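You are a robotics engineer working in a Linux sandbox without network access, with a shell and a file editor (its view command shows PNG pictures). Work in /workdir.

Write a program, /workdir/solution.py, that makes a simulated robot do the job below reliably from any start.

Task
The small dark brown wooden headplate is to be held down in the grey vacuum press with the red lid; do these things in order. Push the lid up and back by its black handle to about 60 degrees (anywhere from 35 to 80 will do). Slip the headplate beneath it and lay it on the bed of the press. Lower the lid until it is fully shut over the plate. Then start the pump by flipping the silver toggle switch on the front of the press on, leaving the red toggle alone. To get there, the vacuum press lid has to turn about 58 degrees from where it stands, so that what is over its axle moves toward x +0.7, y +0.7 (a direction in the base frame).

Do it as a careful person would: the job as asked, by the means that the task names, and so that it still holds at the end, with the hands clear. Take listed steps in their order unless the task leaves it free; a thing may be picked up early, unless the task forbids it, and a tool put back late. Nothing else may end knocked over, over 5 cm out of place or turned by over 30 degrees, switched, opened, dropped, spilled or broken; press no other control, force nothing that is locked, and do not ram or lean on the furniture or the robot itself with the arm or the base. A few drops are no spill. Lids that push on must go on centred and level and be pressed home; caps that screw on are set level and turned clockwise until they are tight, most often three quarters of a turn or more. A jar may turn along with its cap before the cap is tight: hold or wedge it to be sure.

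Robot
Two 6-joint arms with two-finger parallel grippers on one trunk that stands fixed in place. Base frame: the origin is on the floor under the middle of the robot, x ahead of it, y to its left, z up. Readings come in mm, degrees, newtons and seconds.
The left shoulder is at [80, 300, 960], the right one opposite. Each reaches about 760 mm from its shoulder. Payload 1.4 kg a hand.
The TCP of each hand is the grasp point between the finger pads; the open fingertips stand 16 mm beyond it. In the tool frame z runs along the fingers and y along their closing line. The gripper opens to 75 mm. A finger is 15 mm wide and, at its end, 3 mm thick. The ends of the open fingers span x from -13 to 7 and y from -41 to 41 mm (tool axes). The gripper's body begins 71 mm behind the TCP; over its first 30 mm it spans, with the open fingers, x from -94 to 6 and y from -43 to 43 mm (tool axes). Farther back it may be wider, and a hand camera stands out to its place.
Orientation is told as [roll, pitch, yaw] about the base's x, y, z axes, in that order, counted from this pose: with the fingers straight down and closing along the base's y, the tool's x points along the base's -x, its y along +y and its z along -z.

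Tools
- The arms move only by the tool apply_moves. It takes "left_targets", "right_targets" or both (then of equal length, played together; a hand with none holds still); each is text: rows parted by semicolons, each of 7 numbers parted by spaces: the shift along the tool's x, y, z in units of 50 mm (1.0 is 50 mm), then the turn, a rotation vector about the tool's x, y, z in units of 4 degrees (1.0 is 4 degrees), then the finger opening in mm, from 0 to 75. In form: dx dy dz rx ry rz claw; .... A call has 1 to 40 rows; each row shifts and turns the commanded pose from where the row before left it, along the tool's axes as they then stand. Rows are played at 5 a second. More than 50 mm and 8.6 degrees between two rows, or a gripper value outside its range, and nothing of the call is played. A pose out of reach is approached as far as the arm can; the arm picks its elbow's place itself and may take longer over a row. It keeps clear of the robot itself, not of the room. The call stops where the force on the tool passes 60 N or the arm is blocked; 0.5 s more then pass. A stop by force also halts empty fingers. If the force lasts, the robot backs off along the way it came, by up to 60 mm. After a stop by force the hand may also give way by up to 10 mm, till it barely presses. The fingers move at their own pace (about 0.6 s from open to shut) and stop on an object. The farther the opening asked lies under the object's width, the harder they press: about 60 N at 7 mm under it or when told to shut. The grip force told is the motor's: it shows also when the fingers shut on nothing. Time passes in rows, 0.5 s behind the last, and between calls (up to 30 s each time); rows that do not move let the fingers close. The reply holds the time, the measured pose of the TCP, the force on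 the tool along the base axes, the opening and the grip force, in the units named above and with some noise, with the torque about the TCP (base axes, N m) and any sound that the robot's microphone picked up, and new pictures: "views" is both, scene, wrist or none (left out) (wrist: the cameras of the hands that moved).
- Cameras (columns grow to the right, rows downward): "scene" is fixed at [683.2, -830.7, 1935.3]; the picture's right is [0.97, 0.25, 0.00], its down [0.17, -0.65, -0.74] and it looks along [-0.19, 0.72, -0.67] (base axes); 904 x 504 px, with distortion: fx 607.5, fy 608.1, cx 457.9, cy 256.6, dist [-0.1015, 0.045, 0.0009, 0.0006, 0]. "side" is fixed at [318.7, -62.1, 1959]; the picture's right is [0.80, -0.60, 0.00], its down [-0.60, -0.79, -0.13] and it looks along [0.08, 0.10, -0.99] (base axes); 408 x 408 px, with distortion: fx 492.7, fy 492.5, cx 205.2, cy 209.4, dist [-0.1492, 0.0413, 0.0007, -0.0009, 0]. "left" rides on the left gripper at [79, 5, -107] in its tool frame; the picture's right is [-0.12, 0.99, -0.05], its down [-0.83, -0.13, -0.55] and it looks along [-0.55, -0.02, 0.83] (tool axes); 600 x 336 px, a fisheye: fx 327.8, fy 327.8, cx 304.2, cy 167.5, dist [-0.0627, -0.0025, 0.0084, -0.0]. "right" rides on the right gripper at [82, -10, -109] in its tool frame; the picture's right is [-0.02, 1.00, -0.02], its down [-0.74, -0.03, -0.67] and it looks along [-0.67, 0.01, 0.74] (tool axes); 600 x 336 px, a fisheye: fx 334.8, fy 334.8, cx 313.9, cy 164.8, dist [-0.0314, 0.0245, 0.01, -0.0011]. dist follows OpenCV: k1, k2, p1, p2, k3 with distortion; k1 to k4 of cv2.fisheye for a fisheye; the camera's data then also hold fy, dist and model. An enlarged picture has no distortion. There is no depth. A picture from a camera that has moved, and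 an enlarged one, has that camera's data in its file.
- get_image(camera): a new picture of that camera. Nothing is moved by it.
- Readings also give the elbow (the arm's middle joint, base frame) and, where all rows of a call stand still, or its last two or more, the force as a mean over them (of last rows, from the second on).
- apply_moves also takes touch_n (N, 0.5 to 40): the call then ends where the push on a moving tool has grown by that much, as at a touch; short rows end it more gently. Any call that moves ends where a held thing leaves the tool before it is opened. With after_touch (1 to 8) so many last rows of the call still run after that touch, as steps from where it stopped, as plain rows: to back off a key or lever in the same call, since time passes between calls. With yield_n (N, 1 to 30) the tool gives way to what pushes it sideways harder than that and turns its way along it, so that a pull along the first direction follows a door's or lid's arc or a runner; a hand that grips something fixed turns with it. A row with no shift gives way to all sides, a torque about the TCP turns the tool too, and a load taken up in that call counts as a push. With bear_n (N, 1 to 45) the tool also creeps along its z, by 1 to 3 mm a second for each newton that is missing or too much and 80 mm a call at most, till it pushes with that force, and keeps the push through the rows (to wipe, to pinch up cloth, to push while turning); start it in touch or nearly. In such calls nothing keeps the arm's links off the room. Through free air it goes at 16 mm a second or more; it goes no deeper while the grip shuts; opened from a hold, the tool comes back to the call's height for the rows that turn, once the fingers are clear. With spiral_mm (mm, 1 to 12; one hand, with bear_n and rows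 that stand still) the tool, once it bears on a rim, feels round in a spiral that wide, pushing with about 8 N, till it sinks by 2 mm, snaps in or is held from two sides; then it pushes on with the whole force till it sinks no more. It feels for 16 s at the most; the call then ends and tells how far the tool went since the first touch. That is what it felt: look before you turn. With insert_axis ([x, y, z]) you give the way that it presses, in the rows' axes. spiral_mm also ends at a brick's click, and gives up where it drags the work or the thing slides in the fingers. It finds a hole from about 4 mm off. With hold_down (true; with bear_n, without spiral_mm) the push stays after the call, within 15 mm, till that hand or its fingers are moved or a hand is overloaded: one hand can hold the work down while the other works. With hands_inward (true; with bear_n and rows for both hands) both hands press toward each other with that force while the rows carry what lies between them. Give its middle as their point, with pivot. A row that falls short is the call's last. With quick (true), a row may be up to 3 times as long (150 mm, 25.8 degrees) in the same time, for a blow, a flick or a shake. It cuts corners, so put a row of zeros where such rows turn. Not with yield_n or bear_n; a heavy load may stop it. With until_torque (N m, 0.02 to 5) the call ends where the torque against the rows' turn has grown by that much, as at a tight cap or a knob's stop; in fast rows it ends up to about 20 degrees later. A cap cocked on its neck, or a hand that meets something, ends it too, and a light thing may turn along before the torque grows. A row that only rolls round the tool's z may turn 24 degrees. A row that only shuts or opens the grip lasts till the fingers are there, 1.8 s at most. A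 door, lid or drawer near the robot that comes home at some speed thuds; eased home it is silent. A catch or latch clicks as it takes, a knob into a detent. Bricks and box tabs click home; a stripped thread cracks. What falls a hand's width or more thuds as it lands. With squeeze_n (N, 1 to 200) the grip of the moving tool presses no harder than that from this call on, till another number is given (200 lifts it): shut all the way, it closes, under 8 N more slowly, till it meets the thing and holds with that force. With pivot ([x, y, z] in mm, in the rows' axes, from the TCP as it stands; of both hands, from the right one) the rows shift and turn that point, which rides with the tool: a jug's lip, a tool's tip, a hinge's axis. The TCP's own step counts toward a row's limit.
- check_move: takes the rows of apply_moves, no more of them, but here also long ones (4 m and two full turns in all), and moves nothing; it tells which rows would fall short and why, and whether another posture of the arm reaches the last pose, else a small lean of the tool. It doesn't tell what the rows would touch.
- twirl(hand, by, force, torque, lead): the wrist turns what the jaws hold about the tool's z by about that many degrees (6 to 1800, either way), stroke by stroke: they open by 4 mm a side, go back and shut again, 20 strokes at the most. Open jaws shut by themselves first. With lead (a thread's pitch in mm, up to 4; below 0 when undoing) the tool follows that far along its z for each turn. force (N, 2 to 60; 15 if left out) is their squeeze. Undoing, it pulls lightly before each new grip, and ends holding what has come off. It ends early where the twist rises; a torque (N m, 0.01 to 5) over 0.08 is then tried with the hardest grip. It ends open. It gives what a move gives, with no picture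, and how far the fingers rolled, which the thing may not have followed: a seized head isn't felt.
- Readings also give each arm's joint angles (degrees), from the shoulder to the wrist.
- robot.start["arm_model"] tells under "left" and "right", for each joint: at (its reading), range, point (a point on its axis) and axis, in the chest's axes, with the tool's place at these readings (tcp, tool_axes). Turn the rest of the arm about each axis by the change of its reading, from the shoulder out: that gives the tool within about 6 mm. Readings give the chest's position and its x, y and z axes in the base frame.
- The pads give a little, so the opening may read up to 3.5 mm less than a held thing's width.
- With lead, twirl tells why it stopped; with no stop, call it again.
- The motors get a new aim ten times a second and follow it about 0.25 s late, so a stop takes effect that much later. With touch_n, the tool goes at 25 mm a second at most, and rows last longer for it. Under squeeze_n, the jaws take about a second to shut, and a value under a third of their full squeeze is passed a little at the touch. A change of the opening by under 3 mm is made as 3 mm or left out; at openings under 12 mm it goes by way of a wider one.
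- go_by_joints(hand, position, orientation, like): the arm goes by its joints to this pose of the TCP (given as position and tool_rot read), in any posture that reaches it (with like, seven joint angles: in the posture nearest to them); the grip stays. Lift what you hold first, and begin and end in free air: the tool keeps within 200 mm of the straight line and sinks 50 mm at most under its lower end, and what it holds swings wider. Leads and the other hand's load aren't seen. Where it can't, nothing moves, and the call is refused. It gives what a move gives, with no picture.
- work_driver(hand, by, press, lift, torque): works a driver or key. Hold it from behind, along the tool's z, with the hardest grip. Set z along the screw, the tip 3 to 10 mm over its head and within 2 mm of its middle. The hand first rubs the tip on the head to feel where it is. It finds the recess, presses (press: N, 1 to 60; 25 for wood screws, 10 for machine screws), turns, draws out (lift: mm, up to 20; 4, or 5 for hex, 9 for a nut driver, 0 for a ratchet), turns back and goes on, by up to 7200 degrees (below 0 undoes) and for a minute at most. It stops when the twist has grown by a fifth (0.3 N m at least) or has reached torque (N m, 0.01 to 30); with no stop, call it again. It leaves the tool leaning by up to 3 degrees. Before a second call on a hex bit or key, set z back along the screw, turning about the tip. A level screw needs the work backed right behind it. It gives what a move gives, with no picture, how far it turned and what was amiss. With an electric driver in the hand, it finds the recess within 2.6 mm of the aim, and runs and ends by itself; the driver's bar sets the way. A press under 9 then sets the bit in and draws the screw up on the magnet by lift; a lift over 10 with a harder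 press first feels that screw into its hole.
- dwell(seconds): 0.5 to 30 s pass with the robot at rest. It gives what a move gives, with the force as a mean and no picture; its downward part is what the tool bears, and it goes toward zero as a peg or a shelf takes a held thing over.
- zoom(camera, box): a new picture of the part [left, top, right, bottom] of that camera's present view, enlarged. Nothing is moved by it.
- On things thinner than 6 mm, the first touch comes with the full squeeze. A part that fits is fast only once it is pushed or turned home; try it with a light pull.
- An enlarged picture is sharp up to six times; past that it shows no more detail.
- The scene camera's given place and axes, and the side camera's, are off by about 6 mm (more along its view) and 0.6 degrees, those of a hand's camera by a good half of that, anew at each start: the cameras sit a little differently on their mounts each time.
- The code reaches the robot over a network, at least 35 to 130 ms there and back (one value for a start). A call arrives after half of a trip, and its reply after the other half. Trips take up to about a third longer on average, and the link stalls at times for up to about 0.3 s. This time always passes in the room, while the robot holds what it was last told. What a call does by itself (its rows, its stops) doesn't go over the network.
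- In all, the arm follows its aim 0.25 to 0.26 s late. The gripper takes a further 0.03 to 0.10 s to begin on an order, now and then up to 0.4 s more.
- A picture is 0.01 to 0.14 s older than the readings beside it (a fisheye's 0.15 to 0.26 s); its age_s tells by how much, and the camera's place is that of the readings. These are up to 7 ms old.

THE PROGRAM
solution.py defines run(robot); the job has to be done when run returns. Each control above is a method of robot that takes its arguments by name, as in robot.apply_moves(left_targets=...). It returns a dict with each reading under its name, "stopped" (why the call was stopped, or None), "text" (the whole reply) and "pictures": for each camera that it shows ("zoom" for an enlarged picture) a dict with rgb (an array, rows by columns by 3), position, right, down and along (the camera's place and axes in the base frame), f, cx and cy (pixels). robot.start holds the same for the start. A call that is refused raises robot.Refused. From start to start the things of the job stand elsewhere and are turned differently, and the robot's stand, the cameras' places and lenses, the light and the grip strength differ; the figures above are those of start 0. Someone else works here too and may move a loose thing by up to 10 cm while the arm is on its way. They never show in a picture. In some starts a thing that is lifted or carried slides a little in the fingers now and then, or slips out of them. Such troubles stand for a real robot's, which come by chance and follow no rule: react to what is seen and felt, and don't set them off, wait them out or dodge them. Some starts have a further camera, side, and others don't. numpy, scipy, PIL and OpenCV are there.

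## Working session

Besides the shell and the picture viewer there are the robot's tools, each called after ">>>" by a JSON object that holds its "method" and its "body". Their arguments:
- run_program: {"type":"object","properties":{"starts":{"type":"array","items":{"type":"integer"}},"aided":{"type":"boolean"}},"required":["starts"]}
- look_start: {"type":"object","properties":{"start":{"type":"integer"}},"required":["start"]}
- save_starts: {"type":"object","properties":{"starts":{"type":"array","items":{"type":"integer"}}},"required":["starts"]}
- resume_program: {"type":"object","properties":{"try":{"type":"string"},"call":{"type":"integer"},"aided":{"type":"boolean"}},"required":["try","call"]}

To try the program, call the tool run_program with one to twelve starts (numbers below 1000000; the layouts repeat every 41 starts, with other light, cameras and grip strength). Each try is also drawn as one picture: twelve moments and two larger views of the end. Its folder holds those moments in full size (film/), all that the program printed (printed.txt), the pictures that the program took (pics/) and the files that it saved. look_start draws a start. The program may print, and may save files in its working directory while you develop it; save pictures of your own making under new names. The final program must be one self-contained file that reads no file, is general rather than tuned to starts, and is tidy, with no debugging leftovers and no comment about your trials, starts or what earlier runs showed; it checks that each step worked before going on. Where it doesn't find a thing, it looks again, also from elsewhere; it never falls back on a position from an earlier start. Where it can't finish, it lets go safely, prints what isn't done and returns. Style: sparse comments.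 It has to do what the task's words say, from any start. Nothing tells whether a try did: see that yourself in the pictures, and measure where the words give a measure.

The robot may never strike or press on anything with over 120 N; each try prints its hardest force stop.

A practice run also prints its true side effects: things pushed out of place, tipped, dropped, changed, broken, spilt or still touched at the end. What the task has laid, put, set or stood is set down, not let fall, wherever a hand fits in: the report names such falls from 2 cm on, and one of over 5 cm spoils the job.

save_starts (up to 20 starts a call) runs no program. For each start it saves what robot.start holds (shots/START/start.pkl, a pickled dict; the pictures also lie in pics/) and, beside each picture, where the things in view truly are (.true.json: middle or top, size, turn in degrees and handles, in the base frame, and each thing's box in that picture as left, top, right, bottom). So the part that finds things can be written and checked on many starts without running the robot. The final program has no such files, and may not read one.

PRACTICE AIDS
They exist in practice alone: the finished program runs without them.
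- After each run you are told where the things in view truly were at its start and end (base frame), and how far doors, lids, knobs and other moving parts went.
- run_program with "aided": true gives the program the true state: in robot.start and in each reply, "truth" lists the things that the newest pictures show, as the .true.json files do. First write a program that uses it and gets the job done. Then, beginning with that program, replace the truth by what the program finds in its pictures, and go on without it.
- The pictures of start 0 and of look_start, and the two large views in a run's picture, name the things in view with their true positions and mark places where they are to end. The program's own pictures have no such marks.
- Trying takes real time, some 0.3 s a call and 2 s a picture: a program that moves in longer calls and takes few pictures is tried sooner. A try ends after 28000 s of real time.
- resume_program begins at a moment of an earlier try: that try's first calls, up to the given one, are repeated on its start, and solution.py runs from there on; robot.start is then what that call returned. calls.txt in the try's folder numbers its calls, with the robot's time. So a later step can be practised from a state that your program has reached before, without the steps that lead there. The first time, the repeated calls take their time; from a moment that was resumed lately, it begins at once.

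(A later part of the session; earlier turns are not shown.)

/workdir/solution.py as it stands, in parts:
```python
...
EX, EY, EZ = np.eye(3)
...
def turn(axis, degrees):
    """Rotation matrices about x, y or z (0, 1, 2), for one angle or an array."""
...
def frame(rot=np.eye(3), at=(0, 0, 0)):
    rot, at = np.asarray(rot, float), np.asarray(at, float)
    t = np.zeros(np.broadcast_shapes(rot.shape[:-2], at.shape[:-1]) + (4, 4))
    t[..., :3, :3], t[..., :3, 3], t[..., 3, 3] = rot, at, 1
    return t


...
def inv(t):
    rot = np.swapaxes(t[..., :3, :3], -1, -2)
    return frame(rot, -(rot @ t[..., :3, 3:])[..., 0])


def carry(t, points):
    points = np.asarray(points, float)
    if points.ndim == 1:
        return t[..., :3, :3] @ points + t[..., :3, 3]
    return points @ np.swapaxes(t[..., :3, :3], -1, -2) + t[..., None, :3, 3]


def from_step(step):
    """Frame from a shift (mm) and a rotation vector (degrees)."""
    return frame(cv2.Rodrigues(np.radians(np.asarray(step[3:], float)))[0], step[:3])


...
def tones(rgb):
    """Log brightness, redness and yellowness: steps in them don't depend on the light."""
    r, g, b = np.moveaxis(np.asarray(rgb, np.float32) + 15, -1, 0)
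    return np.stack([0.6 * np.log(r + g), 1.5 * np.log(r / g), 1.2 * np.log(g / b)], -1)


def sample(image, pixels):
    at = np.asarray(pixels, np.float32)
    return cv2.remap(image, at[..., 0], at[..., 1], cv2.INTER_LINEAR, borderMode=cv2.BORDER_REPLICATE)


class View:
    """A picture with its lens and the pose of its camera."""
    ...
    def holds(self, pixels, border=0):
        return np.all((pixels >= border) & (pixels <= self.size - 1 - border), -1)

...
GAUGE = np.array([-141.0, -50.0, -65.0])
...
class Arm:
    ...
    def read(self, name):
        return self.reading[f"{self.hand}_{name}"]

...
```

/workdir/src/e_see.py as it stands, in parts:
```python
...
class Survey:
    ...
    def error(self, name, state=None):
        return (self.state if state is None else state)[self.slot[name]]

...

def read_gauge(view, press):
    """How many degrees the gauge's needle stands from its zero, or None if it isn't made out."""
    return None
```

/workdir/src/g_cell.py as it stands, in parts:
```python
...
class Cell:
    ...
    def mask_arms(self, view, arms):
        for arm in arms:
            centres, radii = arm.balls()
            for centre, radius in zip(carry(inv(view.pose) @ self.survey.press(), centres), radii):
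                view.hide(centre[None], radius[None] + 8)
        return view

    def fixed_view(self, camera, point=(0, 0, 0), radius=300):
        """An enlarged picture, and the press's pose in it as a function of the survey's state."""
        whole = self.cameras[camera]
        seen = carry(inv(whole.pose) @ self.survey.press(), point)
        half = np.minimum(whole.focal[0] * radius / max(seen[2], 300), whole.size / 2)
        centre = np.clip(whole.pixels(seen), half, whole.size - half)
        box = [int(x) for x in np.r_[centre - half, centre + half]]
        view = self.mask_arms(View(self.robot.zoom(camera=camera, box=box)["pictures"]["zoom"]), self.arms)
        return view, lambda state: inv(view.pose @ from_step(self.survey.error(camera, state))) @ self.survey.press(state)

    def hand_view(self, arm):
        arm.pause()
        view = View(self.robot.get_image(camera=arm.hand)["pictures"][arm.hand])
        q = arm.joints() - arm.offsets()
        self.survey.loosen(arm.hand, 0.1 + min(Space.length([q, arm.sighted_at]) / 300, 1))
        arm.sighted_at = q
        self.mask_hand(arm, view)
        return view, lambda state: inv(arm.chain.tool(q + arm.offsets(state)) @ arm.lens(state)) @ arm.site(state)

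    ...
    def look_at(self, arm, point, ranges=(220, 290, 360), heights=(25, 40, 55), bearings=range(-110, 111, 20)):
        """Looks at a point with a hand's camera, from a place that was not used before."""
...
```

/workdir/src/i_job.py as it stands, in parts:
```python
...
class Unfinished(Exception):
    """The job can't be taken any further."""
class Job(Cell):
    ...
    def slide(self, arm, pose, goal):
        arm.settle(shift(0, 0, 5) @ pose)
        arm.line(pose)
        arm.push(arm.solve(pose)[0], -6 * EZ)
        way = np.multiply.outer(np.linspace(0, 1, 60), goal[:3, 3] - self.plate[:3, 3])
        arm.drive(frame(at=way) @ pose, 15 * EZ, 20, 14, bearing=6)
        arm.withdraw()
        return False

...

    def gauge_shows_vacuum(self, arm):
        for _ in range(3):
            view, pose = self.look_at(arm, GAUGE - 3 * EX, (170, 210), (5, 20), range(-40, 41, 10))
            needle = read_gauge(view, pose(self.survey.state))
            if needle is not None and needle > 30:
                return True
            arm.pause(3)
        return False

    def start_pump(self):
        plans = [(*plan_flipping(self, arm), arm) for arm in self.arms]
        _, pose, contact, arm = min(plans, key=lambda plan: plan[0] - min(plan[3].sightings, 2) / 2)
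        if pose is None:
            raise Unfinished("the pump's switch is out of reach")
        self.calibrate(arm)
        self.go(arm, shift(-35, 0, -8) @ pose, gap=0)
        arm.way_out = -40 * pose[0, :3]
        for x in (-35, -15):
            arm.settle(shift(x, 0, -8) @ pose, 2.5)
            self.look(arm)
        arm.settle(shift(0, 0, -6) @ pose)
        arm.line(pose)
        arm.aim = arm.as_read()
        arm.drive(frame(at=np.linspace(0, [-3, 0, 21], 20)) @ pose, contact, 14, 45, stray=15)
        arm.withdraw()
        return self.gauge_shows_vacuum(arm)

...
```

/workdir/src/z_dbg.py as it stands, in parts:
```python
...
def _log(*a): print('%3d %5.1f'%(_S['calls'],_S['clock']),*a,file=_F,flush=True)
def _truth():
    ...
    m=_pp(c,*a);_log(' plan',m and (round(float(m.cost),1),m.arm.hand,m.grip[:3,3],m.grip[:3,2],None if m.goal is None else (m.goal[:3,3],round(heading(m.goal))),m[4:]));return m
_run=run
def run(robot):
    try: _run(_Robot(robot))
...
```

View /workdir/v/a.png

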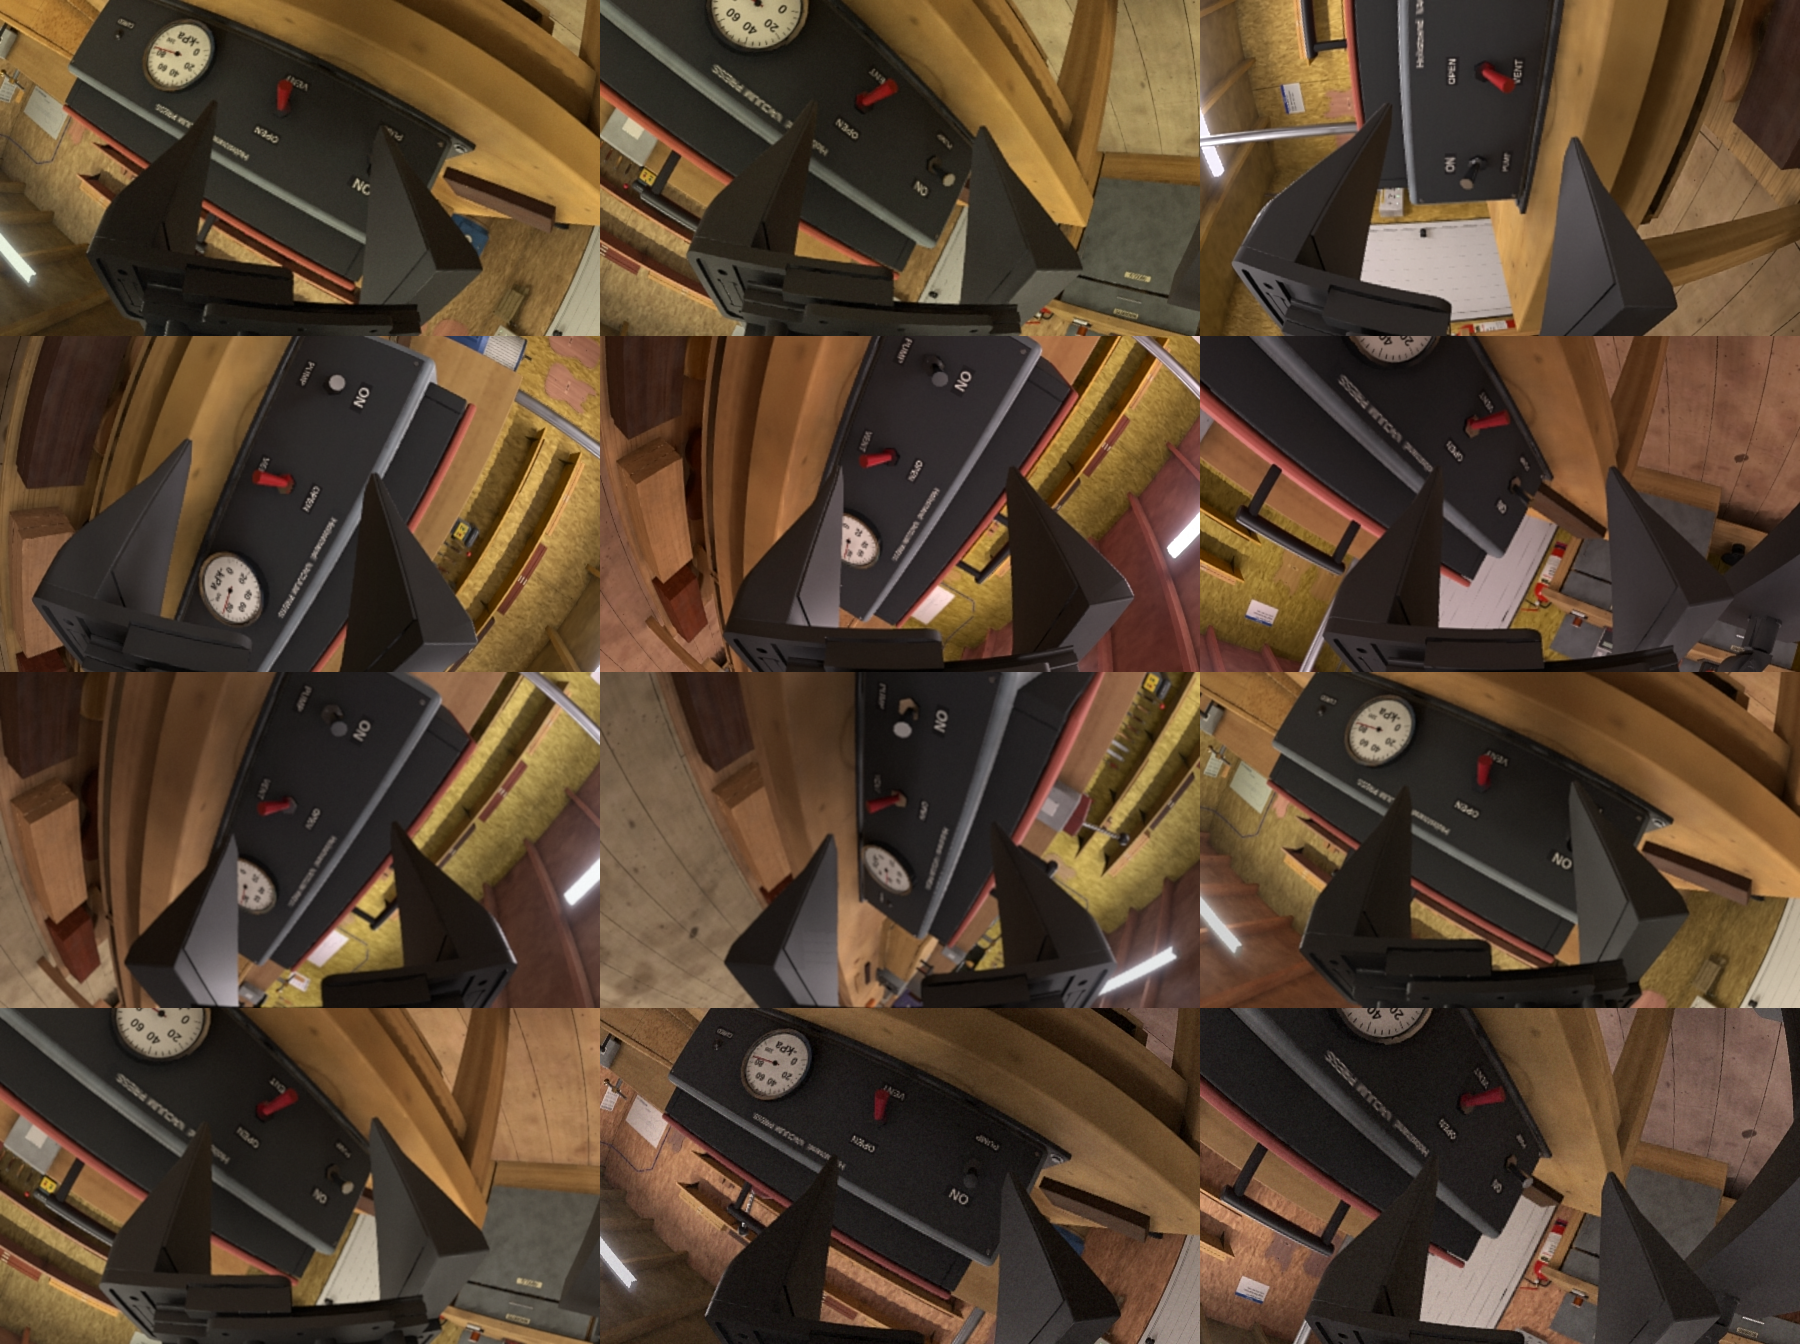

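```bash
cd /workdir && python - <<'E'
import re
p='src/e_see.py';s=open(p).read()
s=s[:s.index('def read_gauge')]+'''def read_gauge(view, press):
    """The vacuum in kPa that the gauge's red needle shows, or None if it isn't made out."""
    dial = press @ frame(np.column_stack([-EY, EZ, -EX]), GAUGE)
    scale = np.arange(-10, 110, 0.5)
    spokes = turn(2, 225 - 2.7 * scale)[:, None, :, 0] * np.arange(10, 24, 0.5)[:, None]
    pixels = view.pixels(carry(dial, spokes.reshape(-1, 3))).reshape(len(scale), -1, 2)
    redness = tones(sample(view.smooth, pixels))[..., 1].mean(1)
    redness = np.convolve(redness - np.median(redness), np.ones(7) / 7, "same")
    peak = redness.argmax()
    rival = redness[np.abs(scale - scale[peak]) > 10].max()
    return scale[peak] if view.holds(pixels).all() and redness[peak] > max(2 * rival, 0.03) else None
'''
open(p,'w').write(s)
p='src/g_cell.py';s=open(p).read()
old=s[s.index('    def fixed_view'):s.index('    def hand_view')]
new='''    def enlarge(self, camera, whole, seen, radius):
        """An enlarged picture of a ball around a point, given in the frame of the camera's whole view."""
        half = np.minimum(whole.focal[0] * radius / np.linalg.norm(seen), whole.size / 2)
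        centre = np.clip(whole.pixels(seen), half, whole.size - half)
        box = [int(x) for x in np.r_[centre - half, centre + half]]
        return View(self.robot.zoom(camera=camera, box=box)["pictures"]["zoom"])

    def fixed_view(self, camera, point=(0, 0, 0), radius=300):
        """An enlarged picture, and the press's pose in it as a function of the survey's state."""
        whole, survey = self.cameras[camera], self.survey
        view = self.enlarge(camera, whole, carry(inv(whole.pose) @ survey.press(), point), radius)
        self.mask_arms(view, self.arms)
        return view, lambda state: inv(view.pose @ from_step(survey.error(camera, state))) @ survey.press(state)

'''
s=s.replace(old,new);open(p,'w').write(s)
p='src/i_job.py';s=open(p).read()
old=s[s.index('    def gauge_shows_vacuum'):s.index('    def start_pump')]
new='''    def gauge_shows_vacuum(self, arm):
        for _ in range(3):
            whole, pose = self.look_at(arm, GAUGE - 3 * EX, (180, 230, 280), (5, 20, 35), range(-45, 46, 15))
            press = pose(self.survey.state)
            view = self.enlarge(arm.hand, whole, carry(press, GAUGE), 55)
            vacuum = read_gauge(view, inv(view.pose) @ whole.pose @ press)
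            if vacuum is not None:
                return vacuum > 15
        raise Unfinished("the gauge can't be read, so the pump may not be on")

'''
s=s.replace(old,new).replace('bearing=6)','bearing=-6 * EZ)');open(p,'w').write(s)
p='src/z_dbg.py';s=open(p).read()
s=s.replace("_run=run\n","_rg=read_gauge\ndef read_gauge(*a):\n    r=_rg(*a);_log('  gauge',r,_truth());return r\n_run=run\n");open(p,'w').write(s)
E
./mk z_dbg; python -c "import ast;ast.parse(open('solution.py').read())"
```

```text
(no output)
```

>>> {"method": "run_program", "body": {"starts": [0,12], "aided": true}}

```text
start 0: the program ran to its end; ended at 323 s after 185 calls; force stops 0; side effects: none; picture: runs/011_start0/film.png
truly, at the start (base frame, mm): vacuum press lid middle [633.0, 39.0, 1002.0], turned to -0.0 degrees (shut 0.0, open 95.0); walnut headplate middle [398.0, 194.0, 864.0], turned 167.0 degrees; vacuum press bed top [635.0, 40.0, 971.0], turned -48.0 degrees; vacuum press pump switch middle [438.0, 39.0, 902.0], turned to -0.0 degrees (shut 0.0, open 50.0); vacuum press vent valve middle [491.0, -21.0, 902.0], turned to -0.0 degrees (shut 0.0, open 50.0); vacuum press diaphragm middle [635.0, 40.0, 996.0], slid to -0.0 (shut 0.0, open 20.0)
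truly, at the end (base frame, mm): vacuum press lid middle [633.0, 39.0, 1002.0], turned to 0.0 degrees (shut 0.0, open 95.0); walnut headplate middle [602.0, 56.0, 978.0], turned -159.0 degrees; vacuum press bed top [635.0, 40.0, 971.0], turned -48.0 degrees; vacuum press pump switch middle [438.0, 39.0, 917.0], turned to 50.0 degrees (shut 0.0, open 50.0); vacuum press vent valve middle [491.0, -21.0, 902.0], turned to -0.0 degrees (shut 0.0, open 50.0)
truly, parts that move: vacuum press lid turns from 0 (shut) to 95 (open) degrees: -0 at the start, -0 to 55.9 on the way, 0 at the end; vacuum press pump switch turns from 0 (shut) to 50 (open) degrees: -0 at the start, -0 to 50 on the way, 50 at the end; vacuum press vent valve turns from 0 (shut) to 50 (open) degrees: -0 at the start, -0 to -0 on the way, -0 at the end; vacuum press diaphragm slides from 0 (shut) to 20 (open) mm: -0 at the start, -0 to 8.5 on the way, 8.5 at the end
Trying again: the left arm was stopped: stopped in row 4 (left hand): the held thing left the tool; the commanded pose is now the measured one.
Trying again: the headplate slipped out of the fingers.
Trying again: the left arm was stopped: stopped in row 1 (left hand): the held thing left the tool; the commanded pose is now the measured one.
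Trying again: the left arm was stopped: stopped in row 2 (left hand): the held thing left the tool; the commanded pose is now the measured one.
Done: the headplate is in the shut press and the pump is on.

start 12: the program ran to its end; ended at 123 s after 90 calls; force stops 4, the hardest at 70 N; side effects: none; picture: runs/011_start12/film.png
truly, at the start (base frame, mm): vacuum press lid middle [609.0, -380.0, 1011.0], turned to -0.0 degrees (shut 0.0, open 95.0); walnut headplate middle [611.0, -99.0, 873.0], turned -178.0 degrees; vacuum press bed top [610.0, -380.0, 980.0], turned -95.0 degrees; vacuum press pump switch middle [475.0, -237.0, 911.0], turned to -0.0 degrees (shut 0.0, open 50.0); vacuum press vent valve middle [468.0, -317.0, 911.0], turned to -0.0 degrees (shut 0.0, open 50.0)
truly, at the end (base frame, mm): vacuum press lid middle [670.0, -385.0, 1117.0], turned to 58.1 degrees (shut 0.0, open 95.0); walnut headplate middle [611.0, -99.0, 873.0], turned -178.0 degrees; vacuum press bed top [610.0, -380.0, 980.0], turned -95.0 degrees; vacuum press pump switch middle [475.0, -237.0, 911.0], turned to -0.0 degrees (shut 0.0, open 50.0); vacuum press vent valve middle [468.0, -317.0, 911.0], turned to -0.0 degrees (shut 0.0, open 50.0); vacuum press diaphragm middle [665.0, -385.0, 1112.0], slid to -0.0 (shut 0.0, open 20.0)
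truly, parts that move: vacuum press lid turns from 0 (shut) to 95 (open) degrees: -0 at the start, -0 to 58.1 on the way, 58.1 at the end; vacuum press pump switch turns from 0 (shut) to 50 (open) degrees: -0 at the start, -0 to -0 on the way, -0 at the end; vacuum press vent valve turns from 0 (shut) to 50 (open) degrees: -0 at the start, -0 to -0 on the way, -0 at the end; vacuum press diaphragm slides from 0 (shut) to 20 (open) mm: -0 at the start, -0 to -0 on the way, -0 at the end
Trying again: the right arm was stopped: stopped in row 6 (right hand): the held thing left the tool; the commanded pose is now the measured one.
Trying again: the right arm was stopped: stopped in row 2 (right hand): the force on the tool passed its limit at 60 N (the readings are from after the stop); the commanded pose is now the measured one.
Trying again: the right arm was stopped: stopped in row 6 (right hand): the force on the tool passed its limit at 70 N (the readings are from after the stop); the commanded pose is now the measured one.
Trying again: the right arm was stopped: stopped in row 5 (right hand): the force on the tool passed its limit at 70 N (the readings are from after the stop); the commanded pose is now the measured one.
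Trying again: the right arm was stopped: stopped in row 14 (right hand): the force on the tool passed its limit at 61 N (the readings are from after the stop); the commanded pose is now the measured one.
Trying again: the right arm was stopped: stopped in row 6 (right hand): the held thing left the tool; the commanded pose is now the measured one.
Not done: the lid is not open.
```

```bash
cd /workdir && cut -c1-220 runs/011_start12/dbg.txt | grep -v "fit " | head -90
```

```text
  1   0.0   look side lid -1.8/0.8   [lid -0.0 sw -0 pl [ -24.7  279.8 -107. ] -173]
  2   0.0   look scene lid -0.1/0.4   [lid -0.0 sw -0 pl [ -24.7  279.8 -107. ] -173]
  2   0.0 RAISE_HANDS cpu 4  [lid -0.0 sw -0 pl [ -24.7  279.8 -107. ] -173]
  4   7.3 OPEN_LID cpu 4  [lid -0.0 sw -0 pl [ -24.7  279.8 -107. ] -173]
  5   7.3   look side lid -0.2/0.4   [lid -0.0 sw -0 pl [ -24.7  279.8 -107. ] -173]
  6   7.3   look scene lid -0.1/0.4   [lid -0.0 sw -0 pl [ -24.7  279.8 -107. ] -173]
  6   7.3  stroke right [ -0.1   0.   -6.    5.  -90. ] [ 58.   0.  24.   5. -90.] 7.5
  7  14.2   travel left [-422.9  653.4  106.9] [  0. -30. 104.  75.  -0.   0.]  [lid -0.0 sw -0 pl [ -24.7  279.8 -107. ] -173]
  8  16.7   travel right [-217.2   46.7   76.8] [ -8.  -2.  92.  57. -10.  -4.]  [lid -0.0 sw -0 pl [ -24.7  279.8 -107. ] -173]
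 10  17.8   look right lid -0.1/0.4 ('jump', array([ 8.1, -4.3, -5.9]), array([-0.1,  0.1,  0.1,  2.5, -1. ,  5.3]))  [lid -0.0 sw -0 pl [ -24.7  279.8 -107. ] -173]
 11  22.0   travel right [-304.9   76.2  184.3] [-23. -24.  94.  75. -33.  56.]  [lid -0.0 sw -0 pl [ -24.7  279.8 -107. ] -173]
 13  23.1   look right lid -0.0/0.4 ('jump', array([-0.6,  0.1, -1.2]), array([-0.1,  0.1,  0. ,  2.7, -0.5,  5.4]))  [lid -0.0 sw -0 pl [ -24.7  279.8 -107. ] -173]
 13  23.1 OPEN_LID cpu 5  [lid -0.0 sw -0 pl [ -24.7  279.8 -107. ] -173]
 14  23.1   look side lid -0.2/0.4   [lid -0.0 sw -0 pl [ -24.7  279.8 -107. ] -173]
 15  23.1   look scene lid -0.0/0.4   [lid -0.0 sw -0 pl [ -24.7  279.8 -107. ] -173]
 15  23.1  stroke right [ -0.   0.  -1. -10.  90.] [ 58.   0.  24. -10.  90.] 7.4
 16  25.9   grip (7.0,) 7.6
 18  37.2   travel right [-151.6    8.3   67.7] [-14. -11. 158. -59.   1.  90.]  [lid -0.0 sw -0 pl [ -24.7  279.8 -107. ] -173]
 20  38.8   settle [-150.1    7.9   66.3] miss [ 0.9 -1.1 -0.2 -0.1  0.2  0. ]
 22  39.9   look right lid 0.0/0.4 ('jump', array([ 3.6, -0.9, -3.5]), array([-0.1,  0.1, -0.1,  3.4, -0.6,  5.5]))  [lid -0.0 sw -0 pl [ -24.7  279.8 -107. ] -173]
 24  42.0   settle [-135.3    5.3   66.7] miss [-0.5 -1.9  1.   0.2  0.2  0.3]
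 26  43.0   look right lid -0.0/0.4 ('jump', array([0.3, 0.8, 0.4]), array([-0.1,  0.1, -0. ,  3.4, -0.7,  5.5]))  [lid -0.0 sw -0 pl [ -24.7  279.8 -107. ] -173]
 28  44.9   settle [-128.     4.    66.7] miss [-0.9 -0.5  0.   0.1 -0.1  0.1]
 32  48.7   settle [-135.3    5.3   66.6] miss [ 0.1  0.8 -0.5 -0.   0.  -0.3]
 34  49.7   look right lid 0.0/0.4 ('jump', array([-0.2, -0.3, -0.2]), array([-0.1,  0.1, -0. ,  3.4, -0.7,  5.5]))  [lid -0.0 sw -0 pl [ -24.7  279.8 -107. ] -173]
 36  51.7   settle [-127.9    4.    66.8] miss [-0.7  0.6 -0.5 -0.2 -0.1 -0.1]
 38  54.2     push [ 2.   0.  -0.2] at [-121.2    2.8   67.1] off [ 0.3  0.2 -0. ] F [-8.2  0.7  0.1] 7.2  [lid -0.0 sw -0 pl [ -24.7  279.8 -107. ] -173]
 39  55.9    TEXT ['stopped in row 6 (right hand): the held thing left the tool; the commanded pose is now the measured one']
 39  55.9 BACK_OFF cpu 7  [lid 0.0 sw -0 pl [ -24.7  279.8 -107. ] -173]
 40  57.1     push [0. 0. 0.] at [-113.1    1.4   68.8] off [-0.2 -0.2 -0.3] F [-1.6 -0.1 -0.2] 9.4  [lid 0.0 sw -0 pl [ -24.7  279.8 -107. ] -173]
 41  58.3    FORCE [57.5, -7.9, -1.4]
 41  58.3 OPEN_LID cpu 7  [lid -0.0 sw -0 pl [ -24.7  279.8 -107. ] -173]
 42  58.3   look side lid -1.9/0.8   [lid -0.0 sw -0 pl [ -24.7  279.8 -107. ] -173]
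 43  58.3   look scene lid -0.1/0.4   [lid -0.0 sw -0 pl [ -24.7  279.8 -107. ] -173]
 43  58.3  stroke right [ -0.1   0.   -1.   10.  -90. ] [ 58.   0.  24.  10. -90.] 7.4
 44  60.2    TEXT ['stops so far: 1, the hardest at 60 N', 'stopped in row 2 (right hand): the force on the tool passed its limit at 60 N (the readings are from after the stop); the commanded pose is now the measured one
 44  60.2 BACK_OFF cpu 8  [lid -0.0 sw -0 pl [ -24.7  279.8 -107. ] -173]
 44  60.2 OPEN_LID cpu 8  [lid -0.0 sw -0 pl [ -24.7  279.8 -107. ] -173]
 45  60.2   look side lid -0.2/0.4   [lid -0.0 sw -0 pl [ -24.7  279.8 -107. ] -173]
 46  60.2   look scene lid -0.0/0.4   [lid -0.0 sw -0 pl [ -24.7  279.8 -107. ] -173]
 46  60.2  stroke right [ -0.   0.  -1. -10.  90.] [ 58.   0.  24. -10.  90.] 7.4
 47  62.8    TEXT ['stops so far: 2, the hardest at 70 N', 'stopped in row 6 (right hand): the force on the tool passed its limit at 70 N (the readings are from after the stop); the commanded pose is now the measured one
 47  62.8 BACK_OFF cpu 9  [lid -0.0 sw -0 pl [ -24.7  279.8 -107. ] -173]
 47  62.8 OPEN_LID cpu 9  [lid -0.0 sw -0 pl [ -24.7  279.8 -107. ] -173]
 48  62.8   look side lid -0.2/0.4   [lid -0.0 sw -0 pl [ -24.7  279.8 -107. ] -173]
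 49  62.8   look scene lid -0.0/0.4   [lid -0.0 sw -0 pl [ -24.7  279.8 -107. ] -173]
 49  62.8  stroke right [ -0.   0.  -1. -10.  90.] [ 58.   0.  24. -10.  90.] 7.4
 50  65.4    TEXT ['stops so far: 3, the hardest at 70 N', 'stopped in row 5 (right hand): the force on the tool passed its limit at 70 N (the readings are from after the stop); the commanded pose is now the measured one
 50  65.4 BACK_OFF cpu 9  [lid -0.0 sw -0 pl [ -24.7  279.8 -107. ] -173]
 50  65.4 OPEN_LID cpu 9  [lid -0.0 sw -0 pl [ -24.7  279.8 -107. ] -173]
 51  65.4   look side lid -0.2/0.4   [lid -0.0 sw -0 pl [ -24.7  279.8 -107. ] -173]
 52  65.4   look scene lid -0.0/0.4   [lid -0.0 sw -0 pl [ -24.7  279.8 -107. ] -173]
 52  65.4  stroke right [ -0.   0.  -1.  10. -90.] [ 58.   0.  24.  10. -90.] 7.4
 53  69.6    TEXT ['stops so far: 4, the hardest at 70 N', 'stopped in row 14 (right hand): the force on the tool passed its limit at 61 N (the readings are from after the stop); the commanded pose is now the measured on
 53  69.6 BACK_OFF cpu 10  [lid -0.0 sw -0 pl [ -24.7  279.8 -107. ] -173]
 53  69.6 OPEN_LID cpu 10  [lid -0.0 sw -0 pl [ -24.7  279.8 -107. ] -173]
 54  69.6   look side lid -0.2/0.4   [lid -0.0 sw -0 pl [ -24.7  279.8 -107. ] -173]
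 55  69.6   look scene lid -0.0/0.4   [lid -0.0 sw -0 pl [ -24.7  279.8 -107. ] -173]
 55  69.6  stroke right [ -0.   0.  -1. -10.  90.] [ 58.   0.  24. -10.  90.] 7.4
 56  72.6    TEXT ['stops so far: 4, the hardest at 70 N', 'stopped in row 6 (right hand): the held thing left the tool; the commanded pose is now the measured one']
 56  72.6 BACK_OFF cpu 11  [lid -0.0 sw -0 pl [ -24.7  279.8 -107. ] -173]
 56  72.6 OPEN_LID cpu 11  [lid -0.0 sw -0 pl [ -24.7  279.8 -107. ] -173]
 57  72.6   look side lid -0.2/0.4   [lid -0.0 sw -0 pl [ -24.7  279.8 -107. ] -173]
 58  72.6   look scene lid -0.0/0.4   [lid -0.0 sw -0 pl [ -24.7  279.8 -107. ] -173]
 58  72.6  stroke right [ -0.   0.  -1. -10.  90.] [ 58.   0.  24. -10.  90.] 7.4
 59  74.7    TEXT ['stops so far: 4, the hardest at 70 N']
 59  74.7   travel right [-149.7    6.4   69.4] [-14. -12. 158. -58.   1.  90.]  [lid -0.0 sw -0 pl [ -24.7  279.8 -107. ] -173]
 60  75.5    TEXT ['stops so far: 4, the hardest at 70 N']
 60  75.5   settle [-150.1    7.9   66.3] miss [ 0.1 -0.2  0.1 -0.1 -0.1 -0.1]
 61  76.5    TEXT ['stops so far: 4, the hardest at 70 N']
 62  76.5   look right lid 0.0/0.4 ('jump', array([-0.3, -0.5,  0.2]), array([-0.1,  0.1, -0. ,  3.3, -0.7,  5.5]))  [lid -0.0 sw -0 pl [ -24.7  279.8 -107. ] -173]
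 63  77.8    TEXT ['stops so far: 4, the hardest at 70 N']
 64  78.6    TEXT ['stops so far: 4, the hardest at 70 N']
 64  78.6   settle [-135.3    5.3   66.7] miss [ 0.4  1.6  0.7 -0.1  0.  -0. ]
 65  79.7    TEXT ['stops so far: 4, the hardest at 70 N']
 66  79.7   look right lid 0.0/0.4 ('jump', array([-0.1, -0.1,  0.1]), array([-0.1,  0.1, -0. ,  3.3, -0.7,  5.6]))  [lid -0.0 sw -0 pl [ -24.7  279.8 -107. ] -173]
 67  80.8    TEXT ['stops so far: 4, the hardest at 70 N']
 67  80.8   settle [-128.     4.    66.7] miss [ 0.4 -0.2  0.1  0.1  0.2  0.1]
 68  82.0    TEXT ['stops so far: 4, the hardest at 70 N']
 69  82.8    TEXT ['stops so far: 4, the hardest at 70 N']
 69  82.8     push [ 2.   0.  -0.2] at [-122.6    3.3   67.7] off [ 0.4  0.5 -0.3] F [-14.3   0.8   1.1] 6.5  [lid -0.0 sw -0 pl [ -24.7  279.8 -107. ] -173]
 70  84.6    TEXT ['stops so far: 4, the hardest at 70 N']
 70  84.6     push [ 4.8  0.  -1.2] at [-121.1    3.4   68.5] off [ -4.2   0.7 -16.9] F [-23.8  -0.8  -2.2] 6.5  [lid -0.0 sw -0 pl [ -24.7  279.8 -107. ] -173]
 71  85.6    TEXT ['stops so far: 4, the hardest at 70 N']
 71  85.6     push [5.2 0.  0. ] at [-121.1    3.3   68.9] off [ -3.8   0.7 -14.5] F [-24.5  -0.2   1.3] 6.5  [lid 0.0 sw -0 pl [ -24.7  279.8 -107. ] -173]
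 72  86.4    TEXT ['stops so far: 4, the hardest at 70 N']
 72  86.4     push [5.4 0.  1. ] at [-121.1    3.5   70. ] off [ -4.2   0.9 -15.4] F [-22.4   0.    0.7] 6.8  [lid 0.0 sw -0 pl [ -24.7  279.8 -107. ] -173]
 73  87.2    TEXT ['stops so far: 4, the hardest at 70 N']
 73  87.2     push [5.7 0.  2.2] at [-121.1    3.5   70.6] off [ -4.2   0.9 -14.8] F [-24.   -0.3  -5.1] 6.8  [lid 0.0 sw -0 pl [ -24.7  279.8 -107. ] -173]
 74  88.0    TEXT ['stops so far: 4, the hardest at 70 N']
```

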